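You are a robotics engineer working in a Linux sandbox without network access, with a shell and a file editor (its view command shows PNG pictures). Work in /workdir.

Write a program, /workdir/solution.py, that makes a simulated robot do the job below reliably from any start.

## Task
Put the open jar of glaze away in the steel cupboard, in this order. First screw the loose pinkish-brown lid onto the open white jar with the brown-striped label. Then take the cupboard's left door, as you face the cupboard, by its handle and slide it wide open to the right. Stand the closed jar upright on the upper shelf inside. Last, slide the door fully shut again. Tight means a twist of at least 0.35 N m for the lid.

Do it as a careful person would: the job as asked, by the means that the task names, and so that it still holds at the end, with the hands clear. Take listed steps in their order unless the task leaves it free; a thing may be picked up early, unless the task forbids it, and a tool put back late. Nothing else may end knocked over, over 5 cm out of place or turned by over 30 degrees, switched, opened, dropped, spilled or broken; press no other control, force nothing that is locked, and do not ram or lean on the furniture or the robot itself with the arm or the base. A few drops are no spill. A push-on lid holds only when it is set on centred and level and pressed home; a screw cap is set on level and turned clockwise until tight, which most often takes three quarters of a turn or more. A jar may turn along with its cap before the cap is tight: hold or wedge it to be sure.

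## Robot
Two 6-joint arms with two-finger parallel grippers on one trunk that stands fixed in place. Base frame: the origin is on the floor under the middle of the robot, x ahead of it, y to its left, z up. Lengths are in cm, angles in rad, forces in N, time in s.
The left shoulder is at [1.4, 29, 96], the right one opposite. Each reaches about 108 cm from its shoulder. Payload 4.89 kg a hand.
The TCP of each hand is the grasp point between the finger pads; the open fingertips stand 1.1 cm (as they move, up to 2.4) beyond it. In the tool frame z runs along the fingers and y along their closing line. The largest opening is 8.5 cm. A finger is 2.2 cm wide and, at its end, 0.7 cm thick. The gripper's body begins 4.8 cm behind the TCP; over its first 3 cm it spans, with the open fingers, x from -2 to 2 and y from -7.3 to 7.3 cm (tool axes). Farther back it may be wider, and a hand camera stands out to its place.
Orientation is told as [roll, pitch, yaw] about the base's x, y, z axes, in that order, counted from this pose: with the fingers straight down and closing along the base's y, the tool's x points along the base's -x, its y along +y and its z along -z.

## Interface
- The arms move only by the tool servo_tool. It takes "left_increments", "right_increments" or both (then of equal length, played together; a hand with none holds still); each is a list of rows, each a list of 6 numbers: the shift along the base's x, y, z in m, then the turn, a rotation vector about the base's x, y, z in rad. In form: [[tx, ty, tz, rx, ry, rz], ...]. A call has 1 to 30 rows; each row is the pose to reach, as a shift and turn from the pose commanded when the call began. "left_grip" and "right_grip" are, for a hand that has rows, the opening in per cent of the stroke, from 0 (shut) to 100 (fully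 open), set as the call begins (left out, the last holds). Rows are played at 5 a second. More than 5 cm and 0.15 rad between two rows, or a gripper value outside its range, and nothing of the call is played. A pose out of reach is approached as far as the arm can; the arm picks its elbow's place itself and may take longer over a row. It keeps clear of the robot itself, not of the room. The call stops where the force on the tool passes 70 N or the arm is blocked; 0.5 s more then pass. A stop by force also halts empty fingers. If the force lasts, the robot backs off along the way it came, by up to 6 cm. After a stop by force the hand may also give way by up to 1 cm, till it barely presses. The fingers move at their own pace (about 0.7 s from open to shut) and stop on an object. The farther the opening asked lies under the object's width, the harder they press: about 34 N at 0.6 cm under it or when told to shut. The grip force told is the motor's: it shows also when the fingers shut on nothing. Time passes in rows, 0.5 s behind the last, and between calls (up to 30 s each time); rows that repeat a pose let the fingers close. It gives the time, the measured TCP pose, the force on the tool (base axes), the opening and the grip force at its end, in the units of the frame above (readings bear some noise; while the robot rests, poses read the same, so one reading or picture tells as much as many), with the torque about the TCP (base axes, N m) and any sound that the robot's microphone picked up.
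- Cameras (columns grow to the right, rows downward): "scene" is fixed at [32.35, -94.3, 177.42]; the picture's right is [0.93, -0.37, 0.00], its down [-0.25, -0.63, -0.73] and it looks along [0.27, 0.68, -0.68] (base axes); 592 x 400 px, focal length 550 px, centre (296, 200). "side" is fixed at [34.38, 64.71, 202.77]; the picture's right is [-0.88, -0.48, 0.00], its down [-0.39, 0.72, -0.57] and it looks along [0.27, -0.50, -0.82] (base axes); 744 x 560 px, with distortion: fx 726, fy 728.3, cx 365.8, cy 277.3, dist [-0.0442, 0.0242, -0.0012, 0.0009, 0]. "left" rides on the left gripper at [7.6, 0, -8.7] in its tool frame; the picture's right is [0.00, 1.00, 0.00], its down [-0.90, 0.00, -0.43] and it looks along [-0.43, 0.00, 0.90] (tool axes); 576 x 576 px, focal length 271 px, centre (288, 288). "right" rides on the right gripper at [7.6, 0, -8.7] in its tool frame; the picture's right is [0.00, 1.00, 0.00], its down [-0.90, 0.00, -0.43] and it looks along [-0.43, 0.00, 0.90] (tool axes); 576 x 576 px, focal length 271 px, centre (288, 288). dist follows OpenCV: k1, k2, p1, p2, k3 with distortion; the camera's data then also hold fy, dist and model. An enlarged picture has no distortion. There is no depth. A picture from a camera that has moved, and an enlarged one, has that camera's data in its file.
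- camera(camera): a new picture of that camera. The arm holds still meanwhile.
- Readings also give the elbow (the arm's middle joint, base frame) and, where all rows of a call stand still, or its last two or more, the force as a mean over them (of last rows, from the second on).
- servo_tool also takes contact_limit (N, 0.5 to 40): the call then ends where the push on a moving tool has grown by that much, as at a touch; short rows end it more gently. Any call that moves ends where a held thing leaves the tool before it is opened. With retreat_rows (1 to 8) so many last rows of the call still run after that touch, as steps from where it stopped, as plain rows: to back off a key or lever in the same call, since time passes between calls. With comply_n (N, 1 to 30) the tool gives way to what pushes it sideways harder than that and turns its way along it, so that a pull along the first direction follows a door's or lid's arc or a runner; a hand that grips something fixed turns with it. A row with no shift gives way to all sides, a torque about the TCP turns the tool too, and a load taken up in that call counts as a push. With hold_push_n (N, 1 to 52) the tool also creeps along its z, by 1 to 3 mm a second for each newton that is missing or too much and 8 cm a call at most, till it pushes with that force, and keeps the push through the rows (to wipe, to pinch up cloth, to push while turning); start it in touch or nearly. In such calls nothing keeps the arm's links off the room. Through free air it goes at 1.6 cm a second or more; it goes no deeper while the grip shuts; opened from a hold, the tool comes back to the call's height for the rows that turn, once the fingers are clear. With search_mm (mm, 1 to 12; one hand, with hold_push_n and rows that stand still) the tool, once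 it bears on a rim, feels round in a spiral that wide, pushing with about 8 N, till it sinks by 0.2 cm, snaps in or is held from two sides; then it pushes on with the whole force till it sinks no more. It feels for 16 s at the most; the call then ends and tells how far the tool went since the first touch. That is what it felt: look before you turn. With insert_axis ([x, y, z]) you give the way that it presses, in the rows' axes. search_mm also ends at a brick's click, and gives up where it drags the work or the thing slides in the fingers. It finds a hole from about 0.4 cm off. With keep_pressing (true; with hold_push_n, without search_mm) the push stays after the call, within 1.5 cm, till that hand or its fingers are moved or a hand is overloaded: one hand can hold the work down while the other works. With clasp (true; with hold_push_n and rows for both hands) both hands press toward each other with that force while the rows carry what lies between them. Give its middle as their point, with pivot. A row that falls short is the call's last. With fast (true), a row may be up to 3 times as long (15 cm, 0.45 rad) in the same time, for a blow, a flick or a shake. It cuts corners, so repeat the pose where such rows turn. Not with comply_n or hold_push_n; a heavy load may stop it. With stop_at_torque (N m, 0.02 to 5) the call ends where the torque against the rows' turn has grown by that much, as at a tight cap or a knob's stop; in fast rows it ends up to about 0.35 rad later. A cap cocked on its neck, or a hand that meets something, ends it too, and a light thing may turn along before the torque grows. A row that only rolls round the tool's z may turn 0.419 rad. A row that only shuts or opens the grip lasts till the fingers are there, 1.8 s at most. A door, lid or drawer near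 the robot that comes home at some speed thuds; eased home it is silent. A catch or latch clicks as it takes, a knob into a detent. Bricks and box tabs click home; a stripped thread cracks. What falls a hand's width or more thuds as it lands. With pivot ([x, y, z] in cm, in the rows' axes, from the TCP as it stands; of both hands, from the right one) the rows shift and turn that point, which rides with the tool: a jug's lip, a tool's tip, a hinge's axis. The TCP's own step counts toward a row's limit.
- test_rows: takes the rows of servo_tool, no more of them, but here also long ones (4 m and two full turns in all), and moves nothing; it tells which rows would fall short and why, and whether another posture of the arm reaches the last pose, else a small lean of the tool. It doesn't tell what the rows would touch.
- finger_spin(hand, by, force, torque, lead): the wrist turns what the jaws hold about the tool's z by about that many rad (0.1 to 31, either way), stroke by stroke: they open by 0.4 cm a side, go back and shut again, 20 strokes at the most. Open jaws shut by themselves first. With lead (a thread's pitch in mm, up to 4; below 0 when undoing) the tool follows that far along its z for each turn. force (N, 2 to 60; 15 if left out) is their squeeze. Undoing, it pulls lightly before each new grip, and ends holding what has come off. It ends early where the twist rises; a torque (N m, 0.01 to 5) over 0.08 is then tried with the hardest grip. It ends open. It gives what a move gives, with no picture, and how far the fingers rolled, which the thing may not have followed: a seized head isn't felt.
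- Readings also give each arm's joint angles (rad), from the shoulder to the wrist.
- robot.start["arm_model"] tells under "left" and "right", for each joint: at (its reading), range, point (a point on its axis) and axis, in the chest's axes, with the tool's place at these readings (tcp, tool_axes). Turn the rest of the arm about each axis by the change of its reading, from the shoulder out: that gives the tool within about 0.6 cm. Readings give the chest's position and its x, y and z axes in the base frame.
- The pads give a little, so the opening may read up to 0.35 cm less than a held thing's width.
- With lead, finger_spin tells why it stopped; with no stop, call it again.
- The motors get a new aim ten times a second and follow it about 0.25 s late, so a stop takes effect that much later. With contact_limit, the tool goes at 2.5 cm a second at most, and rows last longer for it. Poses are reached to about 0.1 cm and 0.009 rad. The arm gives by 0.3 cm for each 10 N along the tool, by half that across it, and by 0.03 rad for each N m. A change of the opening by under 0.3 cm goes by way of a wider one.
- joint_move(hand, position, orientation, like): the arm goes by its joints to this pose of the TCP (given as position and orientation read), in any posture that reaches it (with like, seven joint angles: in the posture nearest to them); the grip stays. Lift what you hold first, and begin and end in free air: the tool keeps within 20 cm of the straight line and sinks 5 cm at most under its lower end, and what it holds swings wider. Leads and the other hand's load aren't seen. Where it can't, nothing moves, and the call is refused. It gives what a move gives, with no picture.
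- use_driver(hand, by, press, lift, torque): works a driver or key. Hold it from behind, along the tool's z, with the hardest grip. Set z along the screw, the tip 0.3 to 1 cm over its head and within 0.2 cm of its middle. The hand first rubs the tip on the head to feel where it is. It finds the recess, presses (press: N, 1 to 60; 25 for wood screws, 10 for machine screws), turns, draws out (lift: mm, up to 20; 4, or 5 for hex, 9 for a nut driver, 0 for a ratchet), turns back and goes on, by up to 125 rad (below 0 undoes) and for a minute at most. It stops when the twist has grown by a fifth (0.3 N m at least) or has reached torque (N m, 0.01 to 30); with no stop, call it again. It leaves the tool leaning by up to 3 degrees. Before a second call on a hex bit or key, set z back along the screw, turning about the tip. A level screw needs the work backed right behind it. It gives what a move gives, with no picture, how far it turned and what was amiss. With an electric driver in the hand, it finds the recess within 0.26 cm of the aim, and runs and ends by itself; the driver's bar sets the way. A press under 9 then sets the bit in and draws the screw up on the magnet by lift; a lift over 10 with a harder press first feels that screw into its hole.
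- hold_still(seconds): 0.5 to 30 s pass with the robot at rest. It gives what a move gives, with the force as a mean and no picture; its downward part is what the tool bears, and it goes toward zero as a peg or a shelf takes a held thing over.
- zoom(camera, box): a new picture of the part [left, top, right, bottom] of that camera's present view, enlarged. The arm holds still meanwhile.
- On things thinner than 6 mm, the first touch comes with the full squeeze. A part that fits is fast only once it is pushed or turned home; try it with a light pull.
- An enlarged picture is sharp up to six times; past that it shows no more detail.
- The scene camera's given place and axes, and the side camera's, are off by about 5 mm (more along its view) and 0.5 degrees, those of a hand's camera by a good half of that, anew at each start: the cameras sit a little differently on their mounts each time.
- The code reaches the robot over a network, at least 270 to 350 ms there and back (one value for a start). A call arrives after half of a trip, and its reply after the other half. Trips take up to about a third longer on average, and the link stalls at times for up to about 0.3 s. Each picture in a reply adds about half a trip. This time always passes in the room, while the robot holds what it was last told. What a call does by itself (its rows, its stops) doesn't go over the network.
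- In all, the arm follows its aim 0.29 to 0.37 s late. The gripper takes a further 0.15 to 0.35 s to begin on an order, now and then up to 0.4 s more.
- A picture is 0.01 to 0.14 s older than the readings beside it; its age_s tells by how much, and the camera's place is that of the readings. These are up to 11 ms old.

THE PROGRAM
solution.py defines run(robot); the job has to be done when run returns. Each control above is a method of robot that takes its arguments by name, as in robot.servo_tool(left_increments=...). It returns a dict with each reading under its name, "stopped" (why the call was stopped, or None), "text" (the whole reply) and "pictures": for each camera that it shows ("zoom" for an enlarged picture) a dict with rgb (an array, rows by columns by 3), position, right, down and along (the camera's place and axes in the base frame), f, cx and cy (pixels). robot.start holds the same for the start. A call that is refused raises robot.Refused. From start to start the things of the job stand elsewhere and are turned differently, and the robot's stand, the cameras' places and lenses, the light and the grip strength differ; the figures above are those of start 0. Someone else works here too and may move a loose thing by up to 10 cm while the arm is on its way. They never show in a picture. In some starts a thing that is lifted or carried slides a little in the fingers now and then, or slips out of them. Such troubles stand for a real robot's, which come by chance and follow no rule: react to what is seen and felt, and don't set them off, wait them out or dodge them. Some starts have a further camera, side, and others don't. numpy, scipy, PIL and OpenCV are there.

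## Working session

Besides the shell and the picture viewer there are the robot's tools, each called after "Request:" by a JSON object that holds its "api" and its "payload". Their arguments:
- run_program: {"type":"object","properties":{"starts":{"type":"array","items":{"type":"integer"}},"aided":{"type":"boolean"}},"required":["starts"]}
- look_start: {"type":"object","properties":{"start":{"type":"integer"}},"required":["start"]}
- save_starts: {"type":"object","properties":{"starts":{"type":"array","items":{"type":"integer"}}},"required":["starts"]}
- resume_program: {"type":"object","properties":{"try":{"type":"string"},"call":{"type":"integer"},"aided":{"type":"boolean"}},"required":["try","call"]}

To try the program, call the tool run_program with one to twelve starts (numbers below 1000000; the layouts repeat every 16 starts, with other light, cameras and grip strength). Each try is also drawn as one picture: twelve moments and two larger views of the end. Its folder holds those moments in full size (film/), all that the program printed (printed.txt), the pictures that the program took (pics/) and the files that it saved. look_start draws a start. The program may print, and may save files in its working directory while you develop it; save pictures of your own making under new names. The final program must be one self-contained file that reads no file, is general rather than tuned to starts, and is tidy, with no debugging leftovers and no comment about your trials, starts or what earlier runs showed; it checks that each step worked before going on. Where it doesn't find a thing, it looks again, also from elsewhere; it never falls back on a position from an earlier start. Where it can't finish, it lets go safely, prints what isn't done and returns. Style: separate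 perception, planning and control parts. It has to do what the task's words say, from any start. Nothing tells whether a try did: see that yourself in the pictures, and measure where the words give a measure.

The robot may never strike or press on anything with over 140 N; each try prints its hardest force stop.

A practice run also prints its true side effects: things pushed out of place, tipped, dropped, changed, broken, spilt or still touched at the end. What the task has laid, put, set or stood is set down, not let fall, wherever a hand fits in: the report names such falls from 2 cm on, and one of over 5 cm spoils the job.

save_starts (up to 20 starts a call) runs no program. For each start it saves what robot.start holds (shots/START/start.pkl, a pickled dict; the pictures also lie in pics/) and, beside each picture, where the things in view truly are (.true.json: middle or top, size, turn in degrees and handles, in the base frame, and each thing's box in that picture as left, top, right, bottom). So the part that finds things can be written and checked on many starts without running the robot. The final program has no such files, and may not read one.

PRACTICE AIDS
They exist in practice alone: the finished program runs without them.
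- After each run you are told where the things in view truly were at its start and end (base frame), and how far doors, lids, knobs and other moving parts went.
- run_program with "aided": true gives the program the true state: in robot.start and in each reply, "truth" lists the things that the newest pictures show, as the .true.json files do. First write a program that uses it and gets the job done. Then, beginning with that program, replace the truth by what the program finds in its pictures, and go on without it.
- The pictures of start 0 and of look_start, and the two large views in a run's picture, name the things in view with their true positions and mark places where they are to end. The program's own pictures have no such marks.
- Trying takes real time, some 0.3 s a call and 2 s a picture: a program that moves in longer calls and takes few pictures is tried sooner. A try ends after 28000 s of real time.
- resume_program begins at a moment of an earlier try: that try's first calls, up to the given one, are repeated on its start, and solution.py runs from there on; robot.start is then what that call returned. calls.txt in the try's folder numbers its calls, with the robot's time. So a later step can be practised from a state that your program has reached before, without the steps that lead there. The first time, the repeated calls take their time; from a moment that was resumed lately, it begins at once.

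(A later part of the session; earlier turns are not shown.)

```bash
cd /workdir/dev; cat p3_control.py; cat show.py; cat twists.py
```

```text
# ----------------------------------------------------------------------------
# Control: paths become robot calls
# ----------------------------------------------------------------------------

class Body:
    """The link to the robot and its latest readings."""

    def __init__(self, robot):
        self.robot = robot
        self.readings = dict(robot.start)

    def call(self, control, **arguments):
        try:
            reply = getattr(self.robot, control)(**arguments)
        except self.robot.Refused as refusal:
            raise Setback(f"the robot refused a call: {refusal}") from refusal
        self.readings.update(reply)
        return reply

    def picture(self, camera):
        return self.call("camera", camera=camera)["pictures"][camera]


class Hand:
    """Moves one arm and reads its senses."""

    ROWS, ROW_TURN = 28, 0.11
    TOUCHED, TWISTED = "force on the tool changed", "torque grew"

    def __init__(self, body, name):
        self.body, self.name = body, name
        self.arm = Arm(name, body.robot.start)

    def _reading(self, name):
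        return np.array(self.body.readings[f"{self.name}_{name}"], float)

    @property
    def pose(self):
        axes = Rotation.from_euler("xyz", self._reading("orientation")).as_matrix() @ FINGERS_DOWN
        return Pose(self._reading("position"), axes)

    @property
    def joints(self):
        return np.delete(self._reading("joint angles"), 2)

    @property
    def force(self):
        return self._reading("wrist_force")

    @property
    def torque(self):
        return self._reading("wrist_torque")

    @property
    def opening(self):
        return float(self._reading("width"))

    def servo(self, rows, opening=None, awaited=None, **options):
        """Play rows; tell whether the awaited stop came. Any other stop is a setback."""
        options[f"{self.name}_increments"] = np.array(rows).tolist()
        if opening is not None:
            options[f"{self.name}_grip"] = 100 * min(opening / FULL_OPENING, 1.0)
        elif awaited is None:
            verdict = self.body.call("test_rows", **options)["text"]
            expect("would meet" not in verdict, verdict)
        stopped = self.body.call("servo_tool", **options)["stopped"]
        return bool(stopped) and expect(awaited and awaited in stopped, stopped)

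    def play(self, poses, **options):
        """Take the tool through poses, one a row, and see that it gets there."""
        origin, poses = self.pose, [*poses, poses[-1]]
        for first in range(0, len(poses), self.ROWS):
            part = poses[first:first + self.ROWS]
            rows = [[*(pose.point - origin.point) / 100, *turn_between(origin.axes, pose.axes)]
                    for pose in part]
            if self.servo(rows, **options):
                return True
            origin = part[-1]
            expect(np.linalg.norm(self.pose.point - origin.point) < 1.5
                   and np.linalg.norm(turn_between(self.pose.axes, origin.axes)) < 0.1,
                   f"the {self.name} arm fell short of its aim")
        return False

    def glide(self, poses, step=2.5, **options):
        """Move in straight lines through poses, by a step in each row."""
        return self.play(interpolate([self.pose, *poses], step, self.ROW_TURN), **options)

    def feel(self, poses, step=0.5, limit=5.0):
        """Move slowly through poses; tell whether something was touched."""
        return self.glide(poses, step, awaited=self.TOUCHED, contact_limit=limit)

    def touch_down(self, pose, depth=2.0):
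        """Go down, past a pose if need be, to a touch; tell how far over the pose that is."""
        touched = self.feel([pose.shifted(1.3 * UP)], limit=3.0)
        touched = touched or self.feel([pose.shifted(-depth * UP)], 0.15, 3.0)
        expect(touched, "nothing was felt under the hand")
        return self.pose.point[2] - pose.point[2]

    def ease_home(self, farthest, direction):
        """Creep toward a pose till a stop pushes back; tell whether one does."""
        for _ in range(5):
            if not self.feel([farthest], 0.05, 8.0):
                break
            for _ in range(3):
                self.glide([self.pose.shifted(0.2 * direction)], 0.05)
                if self.force @ direction < -8.0:
                    return True
        return False

    def set_opening(self, opening):
        self.play([self.pose] * 5, opening=opening)

    def follow(self, corners):
        """Move along straight lines in joint space; give the poses that were passed."""
        joints = np.concatenate([joint_line(*pair, 0.004) for pair in zip(corners, corners[1:])])
        poses = self.arm.poses(joints)
        points = np.array([pose.point for pose in poses])
        axes = Rotation.from_matrix([pose.axes for pose in poses])
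        shares = np.max([np.linalg.norm(np.diff(points, axis=0), axis=1) / 3.5,
                         (axes[1:] * axes[:-1].inv()).magnitude() / 0.1,
                         np.abs(np.diff(joints, axis=0)).max(axis=1) / 0.14], axis=0)
        rows = np.searchsorted(np.cumsum(shares), np.arange(1, shares.sum()))
        passed = interpolate([self.pose, poses[0]]) + [poses[row] for row in rows] + poses[-1:]
        self.play(passed)
        return passed

    def twist(self, angles, torque, **options):
        """Roll clockwise, to an angle in each row; tell whether the torque grew by that much."""
        rows = np.outer(angles, [0, 0, 0, *self.pose.axes[:, 2]])
        return self.servo(rows, awaited=self.TWISTED, stop_at_torque=torque, **options)


class Scene:
    """What is known of the room, shared by the two arms."""

    def __init__(self):
        self.room = None

    def change(self, **changes):
        self.room = replace(self.room, **changes)

    def place(self, thing):
        self.room = self.room.having(thing)

    def remove(self, thing):
        self.room = self.room.without(thing)

    def locate(self, name, view):
        """Find a thing again in a close view and give its shift since it was last seen."""
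        known = self.room.things[name]
        self.place(expect(find_near(view, known), f"the {name} is not where it was"))
        return self.room.things[name].foot - known.foot


class Worker:
    """One arm with its camera: it goes to things, takes them and leaves them."""

    WIDTHS = {"lid": 6.44, "jar": 7.52, "handle": 1.12}
    LEAST_JAR_WEIGHT = 1.8

    def __init__(self, body, name, scene):
        self.hand, self.scene = Hand(body, name), scene
        self.arm, self.eye = self.hand.arm, Eye(self.hand)
        self.helper = self.load = None
        self.opening, self.way_back = FULL_OPENING, []

    @property
    def room(self):
        other = self.helper.hand
        return replace(self.scene.room, parked=other.arm.obstacle(other.joints, other.opening))

    @property
    def planner(self):
        return Planner(self.arm, self.room, self.helper.arm)

    def go(self, joints):
        """Go through free air to these joint angles."""
        hand, balls = self.hand, self.load.balls if self.load else ()
        way = Router(self.room, self.arm, hand.joints, joints, hand.opening, balls).corners()
        self.way_back += hand.follow(expect(way, f"the {hand.name} arm has no clear way"))

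    def rest(self):
        if joint_distance(self.hand.joints, REST) > 0.1:
            self.go(REST)

    def travel(self, plan):
        """Go to where a plan begins, with the opening that it needs."""
        self.go(plan.joints)
        if not self.load and abs(self.hand.opening - plan.opening) > 0.3:
            self.hand.set_opening(plan.opening)
        self.opening = plan.opening

    def approach(self, name, choose, eye=None):
        """Go in to the grip of a thing, looking at it on the way; plan anew if it has moved."""
        for _ in range(3):
            plan = expect(choose(self.planner), f"the arm cannot get at the {name}")
            self.travel(plan)
            for number in range(len(plan.way_in) - 1):
                if number:
                    self.hand.glide([plan.way_in[number]], 2.0)
                shift = self.scene.locate(name, (eye or self.eye).view())
                if np.linalg.norm(shift) > 0.9:
                    self.hand.glide(plan.way_in[number::-1], 2.0)
                    break
                plan = plan.shifted(shift)
            else:
                touched = self.hand.feel(plan.way_in[-2:])
                expect(not touched, f"the hand met something on its way to the {name}")
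                return plan
        raise Setback(f"the {name} keeps moving")

    def holds(self, name):
        return abs(self.hand.opening - self.WIDTHS[name]) < 0.4

    def grip(self, name):
        self.hand.set_opening(0.0)
        expect(self.holds(name), f"the fingers shut to {self.hand.opening} cm, not on the {name}")

    def take(self, name, choose, eye=None):
        plan = self.approach(name, choose, eye)
        self.grip(name)
        self.load, self.way_back = Load(self.scene.room.things[name], plan.grip), [plan.grip]
        self.scene.remove(self.load.thing)
        return plan

    def carry(self, poses):
        """Take the load through poses; the level stretches are those low over a support."""
        name = self.load.thing.name
        for pose in poses:
            if abs(pose.point[2] - self.way_back[-1].point[2]) < 0.1:
                self._skim(pose)
            else:
                self.hand.glide([pose], 2.0)
            self.way_back.append(pose)
            expect(self.holds(name), f"the {name} has left the fingers")

    def release(self):
        """Open the fingers; a load is taken to stand under them, on the top or on the shelf."""
        self.hand.set_opening(self.opening)
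        if self.load:
            thing, self.load = self.load.thing_at(self.hand.pose), None
            support = TOP_Z if thing.foot[2] > APRON_Z else SHELF_Z
            self.scene.place(thing.at(at_height(thing.foot, support)))

    def let_go(self):
        """Put back what was carried off, open the fingers and draw the hand into the clear."""
        if self.load and self.holds(self.load.thing.name) and len(self.way_back) > 1:
            way = [self.hand.pose, *self.way_back[:0:-1]]
            self.hand.glide([pose.shifted(JAR_LIFT * UP) if pose.point[2] > TOP_Z else pose
                             for pose in way], 2.0)
            del self.way_back[1:]
            self.hand.touch_down(self.way_back[0])
        if self.load or self.hand.opening < self.opening - 0.3:
            self.release()
        self._back_off()

    def _skim(self, pose):
        """Move the jar slowly, so that the hand stops at once if it sinks or touches."""
        for _ in range(3):
            expect(self.holds("jar") and -self.hand.force[2] > self.LEAST_JAR_WEIGHT,
                   "the jar has slipped in the fingers")
            if not self.hand.feel([pose], limit=3.0):
                return
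        raise Setback("the jar keeps touching something")

    def _back_off(self):
        hand = self.hand
        poses = [hand.pose.backed(distance) for distance in (0.0, 2.5, 4.5, 8.0)]
        solved = [self.arm.solve([pose]) for pose in poses]
        gaps = [-math.inf if joints is None else self.room.clearance(self.arm, joints, hand.opening)[0]
                for joints in solved]
        best = np.argmax(np.minimum(gaps, Router.MARGIN))
        if best:
            hand.glide([poses[best]], 1.5)
import sys,pickle,glob,numpy as np
def loadlog(d):
    return pickle.load(open(glob.glob(f'/workdir/runs/{d}*/log.pkl')[0] if '/' not in d else d+'/log.pkl','rb'))
def line(e):
    tr=' '.join(f"{t['name'][:9]}{t['centre']}y{t.get('yaw')}t{t.get('tilt')}" if 'door' not in t['name'] else f"door{t['now']}" for t in e['truth'] or [] if t['name'] in('lid','glaze jar') or 'left glaze' in t['name'])
    who='/'.join(e['who'].split('/')[-4:])
    if e['control']=='camera': return f"{e['n']} cam {who} {tr} | "+' '.join(f"{k}{np.round(v[1],2)}" for k,v in e.get('things',{}).items())
    return f"{e['n']}{e.get('hand','r')[0]} {e['time']} {who} r{e['rows']} {e['opts'] or ''} P{e['P']} F{e['F']} T{e['T']} w{e['w']} {(e['stopped'] or '')[:110]} {[n[:90] for n in e['notes'] if not n.startswith('truth')] or ''}"
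if __name__=='__main__':
    t0,w,L=loadlog(sys.argv[1]); a,b=(int(sys.argv[2]),int(sys.argv[3])) if len(sys.argv)>3 else (0,9999)
    for e in L:
        if a<=e['n']<=b: print(line(e))
from show import *
import os
for d in sorted(sum([glob.glob(f'/workdir/runs/{p}*') for p in sys.argv[1:]],[])):
    if not os.path.exists(d+'/log.pkl'): continue
    t0,w,L=loadlog(d); o=[d.split('/')[-1],'grip',max(e['g'] for e in L),'| taps']
    for i,e in enumerate(L):
        who=e['who']
        if ('seat_lid/touch_down' in who or 'reach_lid/touch_down' in who) and e['stopped']: o.append(f"{e['P'][2]}")
        if who.endswith('seat_lid/servo') and e['F'][2]>2.5: o.append(f"(F{e['F'][2]} T{e['T'][:2]})")
        if 'screw_lid/grip' in who: q=e['q'][-1]; z=e['P'][2]; o.append(f"\n    w{e['w']} F{np.linalg.norm(e['F'][:2]):.0f}")
        if 'screw_stroke' in who:
            o.append(f"{abs(e['q'][-1]-q):.2f}:T{e['T'][2]}"+(f"/dz{e['P'][2]-z:.2f}/F{np.linalg.norm(e['F'][:2]):.0f},{e['F'][2]:.0f}" if e['rows']>5 else '')+('!' if e['stopped'] else ''))
        if e['control']=='camera' and e['truth']:
            j=[t for t in e['truth'] if t['name']=='glaze jar']; l=[t for t in e['truth'] if t['name']=='lid' and j and np.linalg.norm(np.subtract(t['centre'],j[0]['centre'])[:2])<1]
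            if l and ('hold_jar/take/approach' in who or who.endswith('close_jar/_l/shot') or 'shelve_jar/move_jar' in who and '_c' not in who): o.append(f"[rel {(l[0]['yaw']-j[0]['yaw'])%360:.0f} dz {l[0]['centre'][2]-j[0]['centre'][2]:.1f} t{l[0]['tilt']}]")
    print(*o)
```

```bash
cd /workdir/dev; cat ../runs/031_start1000/printed.txt | head -60; ls ../runs/031_start1000; cat p9_debug.py
```

```text
Could not screw the lid on tight: the lid turns without getting tight.
  [setback after entry 153 ]
Could not stand the jar on the shelf: the jar has slipped in the fingers.
The jar is closed and put away, and the door is shut.
calls.txt
film
film.png
log.pkl
pics
printed.txt
solution.py

# ---- development logging
import pickle, traceback, time as _time
LOG=[]
_call=Body.call
def _logged(self,control,**a):
    who='/'.join(f.name for f in traceback.extract_stack()[:-1] if f.name not in ('run','attempt','<module>','_logged','call','play','glide','picture','shot','view','_run','main','_run_code','_run_module_as_main','<lambda>'))
    t=_time.time(); r=_call(self,control,**a); R=self.readings
    if control=='test_rows':
        if 'every' not in r['text']: print('test_rows',len(LOG),who,r['text'][:200])
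        _logged.n+=1; return r
    n=a.get('camera') or ('left' if 'left_increments' in a else 'right'); n=n if n in('left','right') else 'right'; o='left' if n=='right' else 'right'
    W=JOB.near if JOB.near.hand.name==n else JOB.far; _logged.n+=1
    e=dict(n=len(LOG)+1,call=_logged.n,hand=n,control=control,who=who,time=R['time'],opts={k:v for k,v in a.items() if 'incre' not in k},rows=len(a.get(n+'_increments',())),stopped=r.get('stopped'),
           P=R[n+'_position'],O=R[n+'_orientation'],F=R[n+'_wrist_force'],T=R[n+'_wrist_torque'],w=R[n+'_width'],g=R[n+'_gripper_force'],q=R[n+'_joint angles'],truth=r.get('truth'),
           other={k:R[o+'_'+k] for k in ('position','orientation','wrist_force','wrist_torque','width','joint angles')},
           notes=[l for l in r.get('text','').split('\n') if l and not l.startswith(('left','right','chest','time','stopped'))],pics=list(r.get('pictures',{})),real=_time.time()-t)
    room=JOB.scene.room
    if room:
        e['things']={k:(v.height,v.foot) for k,v in room.things.items()}; e['cup']=(room.cupboard.point,room.cupboard.axes); e['door']=room.door
        e['load']=W.load and (W.load.thing.name,W.load.thing.height,W.load.thing.foot,W.load.grip.point,W.load.grip.axes)
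    if control=='camera' and a['camera']==n:
        p=dict(r['pictures'][n]); p['rgb']=cv2.imencode('.png',np.asarray(p['rgb']))[1]; e['pic']=p; e['eye']=(W.eye.mount,W.eye.tool_axes)
    LOG.append(e); return r
_logged.n=0
Body.call=_logged
_expect=expect
def expect(c,msg):
    if not c: print('  [setback after entry',len(LOG),']')
    return _expect(c,msg)
if EXTRA_LOOKS:
    _carry=Worker.carry
    def _c(self,poses):
        for p in poses:
            _carry(self,[p]); self.eye.shot()
    Worker.carry=_c
    _lg=Job.let_go
    def _l(self):
        _lg(self); self.near.eye.shot()
    Job.let_go=_l
def run(robot):
    global JOB
    JOB=Job(robot)
    try: JOB.run()
    finally: pickle.dump((robot.start.get('truth'),JOB.near.hand.name,LOG),open('log.pkl','wb'))
```

```bash
cd /workdir/dev; python3 twists.py 031_ 2>&1 | cut -c1-260
```

```text
031_start1000 grip 20.7 | taps 103.58 (F2.9 T[-0.03, -0.04]) 102.74 104.13 
    w6.45 F0 1.50:T0.11/dz-0.09/F9,6 
    w6.37 F8 1.49:T0.09/dz-0.04/F14,6 
    w6.38 F11 1.49:T0.12/dz0.04/F18,4 
    w6.4 F13 1.49:T0.16/dz0.04/F18,6 
    w6.36 F11 1.49:T0.14/dz-0.02/F17,5 
    w6.34 F10 1.49:T0.16/dz0.00/F18,5 103.98 
    w6.42 F0 1.50:T0.06/dz-0.07/F1,3 
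    w6.36 F0 0.99:T-0.31/dz-0.05/F2,1! 1.00:T0.13 1.03:T0.23 1.05:T0.32 1.09:T0.39 1.11:T0.44 1.14:T0.4 1.17:T0.49 1.20:T0.54
031_start1001 grip 25.5 | taps 102.82 104.12 
    w6.47 F1 1.49:T0.06/dz-0.10/F5,4 
    w6.46 F4 1.50:T0.06/dz-0.04/F7,5 
    w6.42 F5 1.35:T-0.23/dz-0.01/F1,0! 1.37:T0.26 1.40:T0.24 1.42:T0.28 1.45:T0.37 1.48:T0.43 1.51:T0.44 1.53:T0.47 1.57:T0.55
031_start1002 grip 30.3 | taps 102.65 104.1 
    w6.47 F3 1.49:T0.0/dz-0.10/F2,5 
    w6.33 F3 1.50:T0.06/dz-0.09/F2,5 
    w6.45 F1 1.39:T-0.27/dz-0.06/F0,-0! 1.40:T0.2 1.43:T0.26 1.45:T0.26 1.48:T0.4 1.51:T0.43 1.54:T0.46 1.57:T0.45 1.60:T0.52
031_start1003 grip 33.4 | taps 102.56 104.12 
    w6.42 F3 1.50:T0.08/dz-0.10/F3,4 
    w6.39 F2 1.50:T0.04/dz-0.08/F3,3 
    w6.45 F0 1.37:T-0.29/dz-0.05/F1,0! 1.37:T0.17 1.41:T0.29 1.43:T0.34 1.46:T0.4 1.49:T0.38 1.52:T0.48 1.55:T0.51 1.57:T0.5 1.60:T0.57
031_start1004 grip 32.3 | taps 102.49 104.1 
    w6.48 F4 1.49:T0.08/dz-0.06/F5,4 
    w6.41 F6 1.49:T0.08/dz-0.09/F6,6 
    w6.39 F9 1.38:T-0.26/dz-0.06/F0,-1! 1.39:T0.06 1.42:T0.12 1.45:T0.27 1.48:T0.28 1.51:T0.41 1.54:T0.4 1.56:T0.46 1.59:T0.47 1.62:T0.52
031_start1005 grip 29.4 | taps 102.5 104.1 
    w6.43 F1 1.50:T0.06/dz-0.08/F2,4 
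    w6.41 F1 1.50:T0.05/dz-0.08/F7,4 
    w6.44 F3 1.37:T-0.24/dz-0.08/F1,0! 1.38:T0.21 1.41:T0.32 1.44:T0.29 1.46:T0.36 1.50:T0.41 1.52:T0.48 1.55:T0.43 1.58:T0.54
031_start1006 grip 43.3 | taps 102.6 104.11 
    w6.46 F2 1.50:T0.02/dz-0.09/F3,4 
    w6.39 F2 1.49:T0.07/dz-0.10/F2,4 
    w6.39 F1 1.39:T-0.27/dz-0.09/F2,1! 1.39:T0.06 1.43:T0.29 1.45:T0.22 1.48:T0.4 1.51:T0.38 1.53:T0.47 1.57:T0.49 1.60:T0.53
031_start1007 grip 37.3 | taps 102.68 104.1 
    w6.42 F0 1.50:T0.03/dz-0.09/F1,6 
    w6.35 F1 1.49:T0.09/dz-0.11/F4,6 
    w6.49 F3 1.36:T-0.28/dz-0.09/F1,-1! 1.37:T0.08 1.40:T0.33 1.43:T0.33 1.46:T0.21 1.49:T0.39 1.52:T0.45 1.54:T0.47 1.57:T0.53
031_start1008 grip 25.5 | taps 102.75 104.1 
    w6.44 F1 1.50:T0.05/dz-0.09/F0,3 
    w6.33 F5 1.50:T0.05/dz-0.08/F3,4 
    w6.48 F2 1.37:T-0.27/dz-0.09/F2,0! 1.38:T0.16 1.41:T0.32 1.43:T0.34 1.46:T0.4 1.49:T0.44 1.51:T0.51 1.54:T0.47 1.58:T0.54
031_start1009 grip 40.5 | taps 102.59 104.09 
    w6.45 F1 1.50:T0.0/dz-0.09/F3,3 
    w6.41 F1 1.50:T0.04/dz-0.07/F1,5 
    w6.44 F1 1.38:T-0.3/dz-0.10/F2,1! 1.38:T0.11 1.41:T0.21 1.44:T0.27 1.46:T0.39 1.49:T0.41 1.52:T0.47 1.55:T0.47 1.58:T0.51 1.60:T0.57
031_start1010 grip 23.6 | taps 103.36 (F3.9 T[-0.01, 0.13]) 102.51 106.65 
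    w6.45 F0 1.50:T0.06/dz-0.19/F3,4 
    w6.37 F3 1.50:T0.05/dz-0.11/F0,4 
    w6.5 F1 1.36:T-0.31/dz-0.09/F1,3! 1.38:T0.29 1.40:T0.31 1.44:T0.39 1.46:T0.41 1.49:T0.44 1.52:T0.47 1.55:T0.53
031_start1011 grip 43.3 | taps 102.75 104.12 
    w6.4 F5 1.50:T0.09/dz-0.08/F9,5 
    w6.45 F8 1.49:T0.05/dz-0.09/F12,4 
    w6.36 F13 1.50:T0.12/dz-0.02/F17,5 
    w6.39 F15 1.49:T0.08/dz-0.02/F16,4 
    w6.49 F15 1.49:T0.05/dz-0.04/F18,5 
    w6.42 F15 1.49:T0.07/dz-0.04/F17,4 104.0 
    w6.41 F3 1.50:T0.09/dz-0.09/F4,5 
    w6.5 F4 1.29:T-0.29/dz-0.08/F2,0! 1.30:T0.12 1.33:T0.31 1.35:T0.26 1.38:T0.35 1.41:T0.42 1.44:T0.44 1.47:T0.53
```

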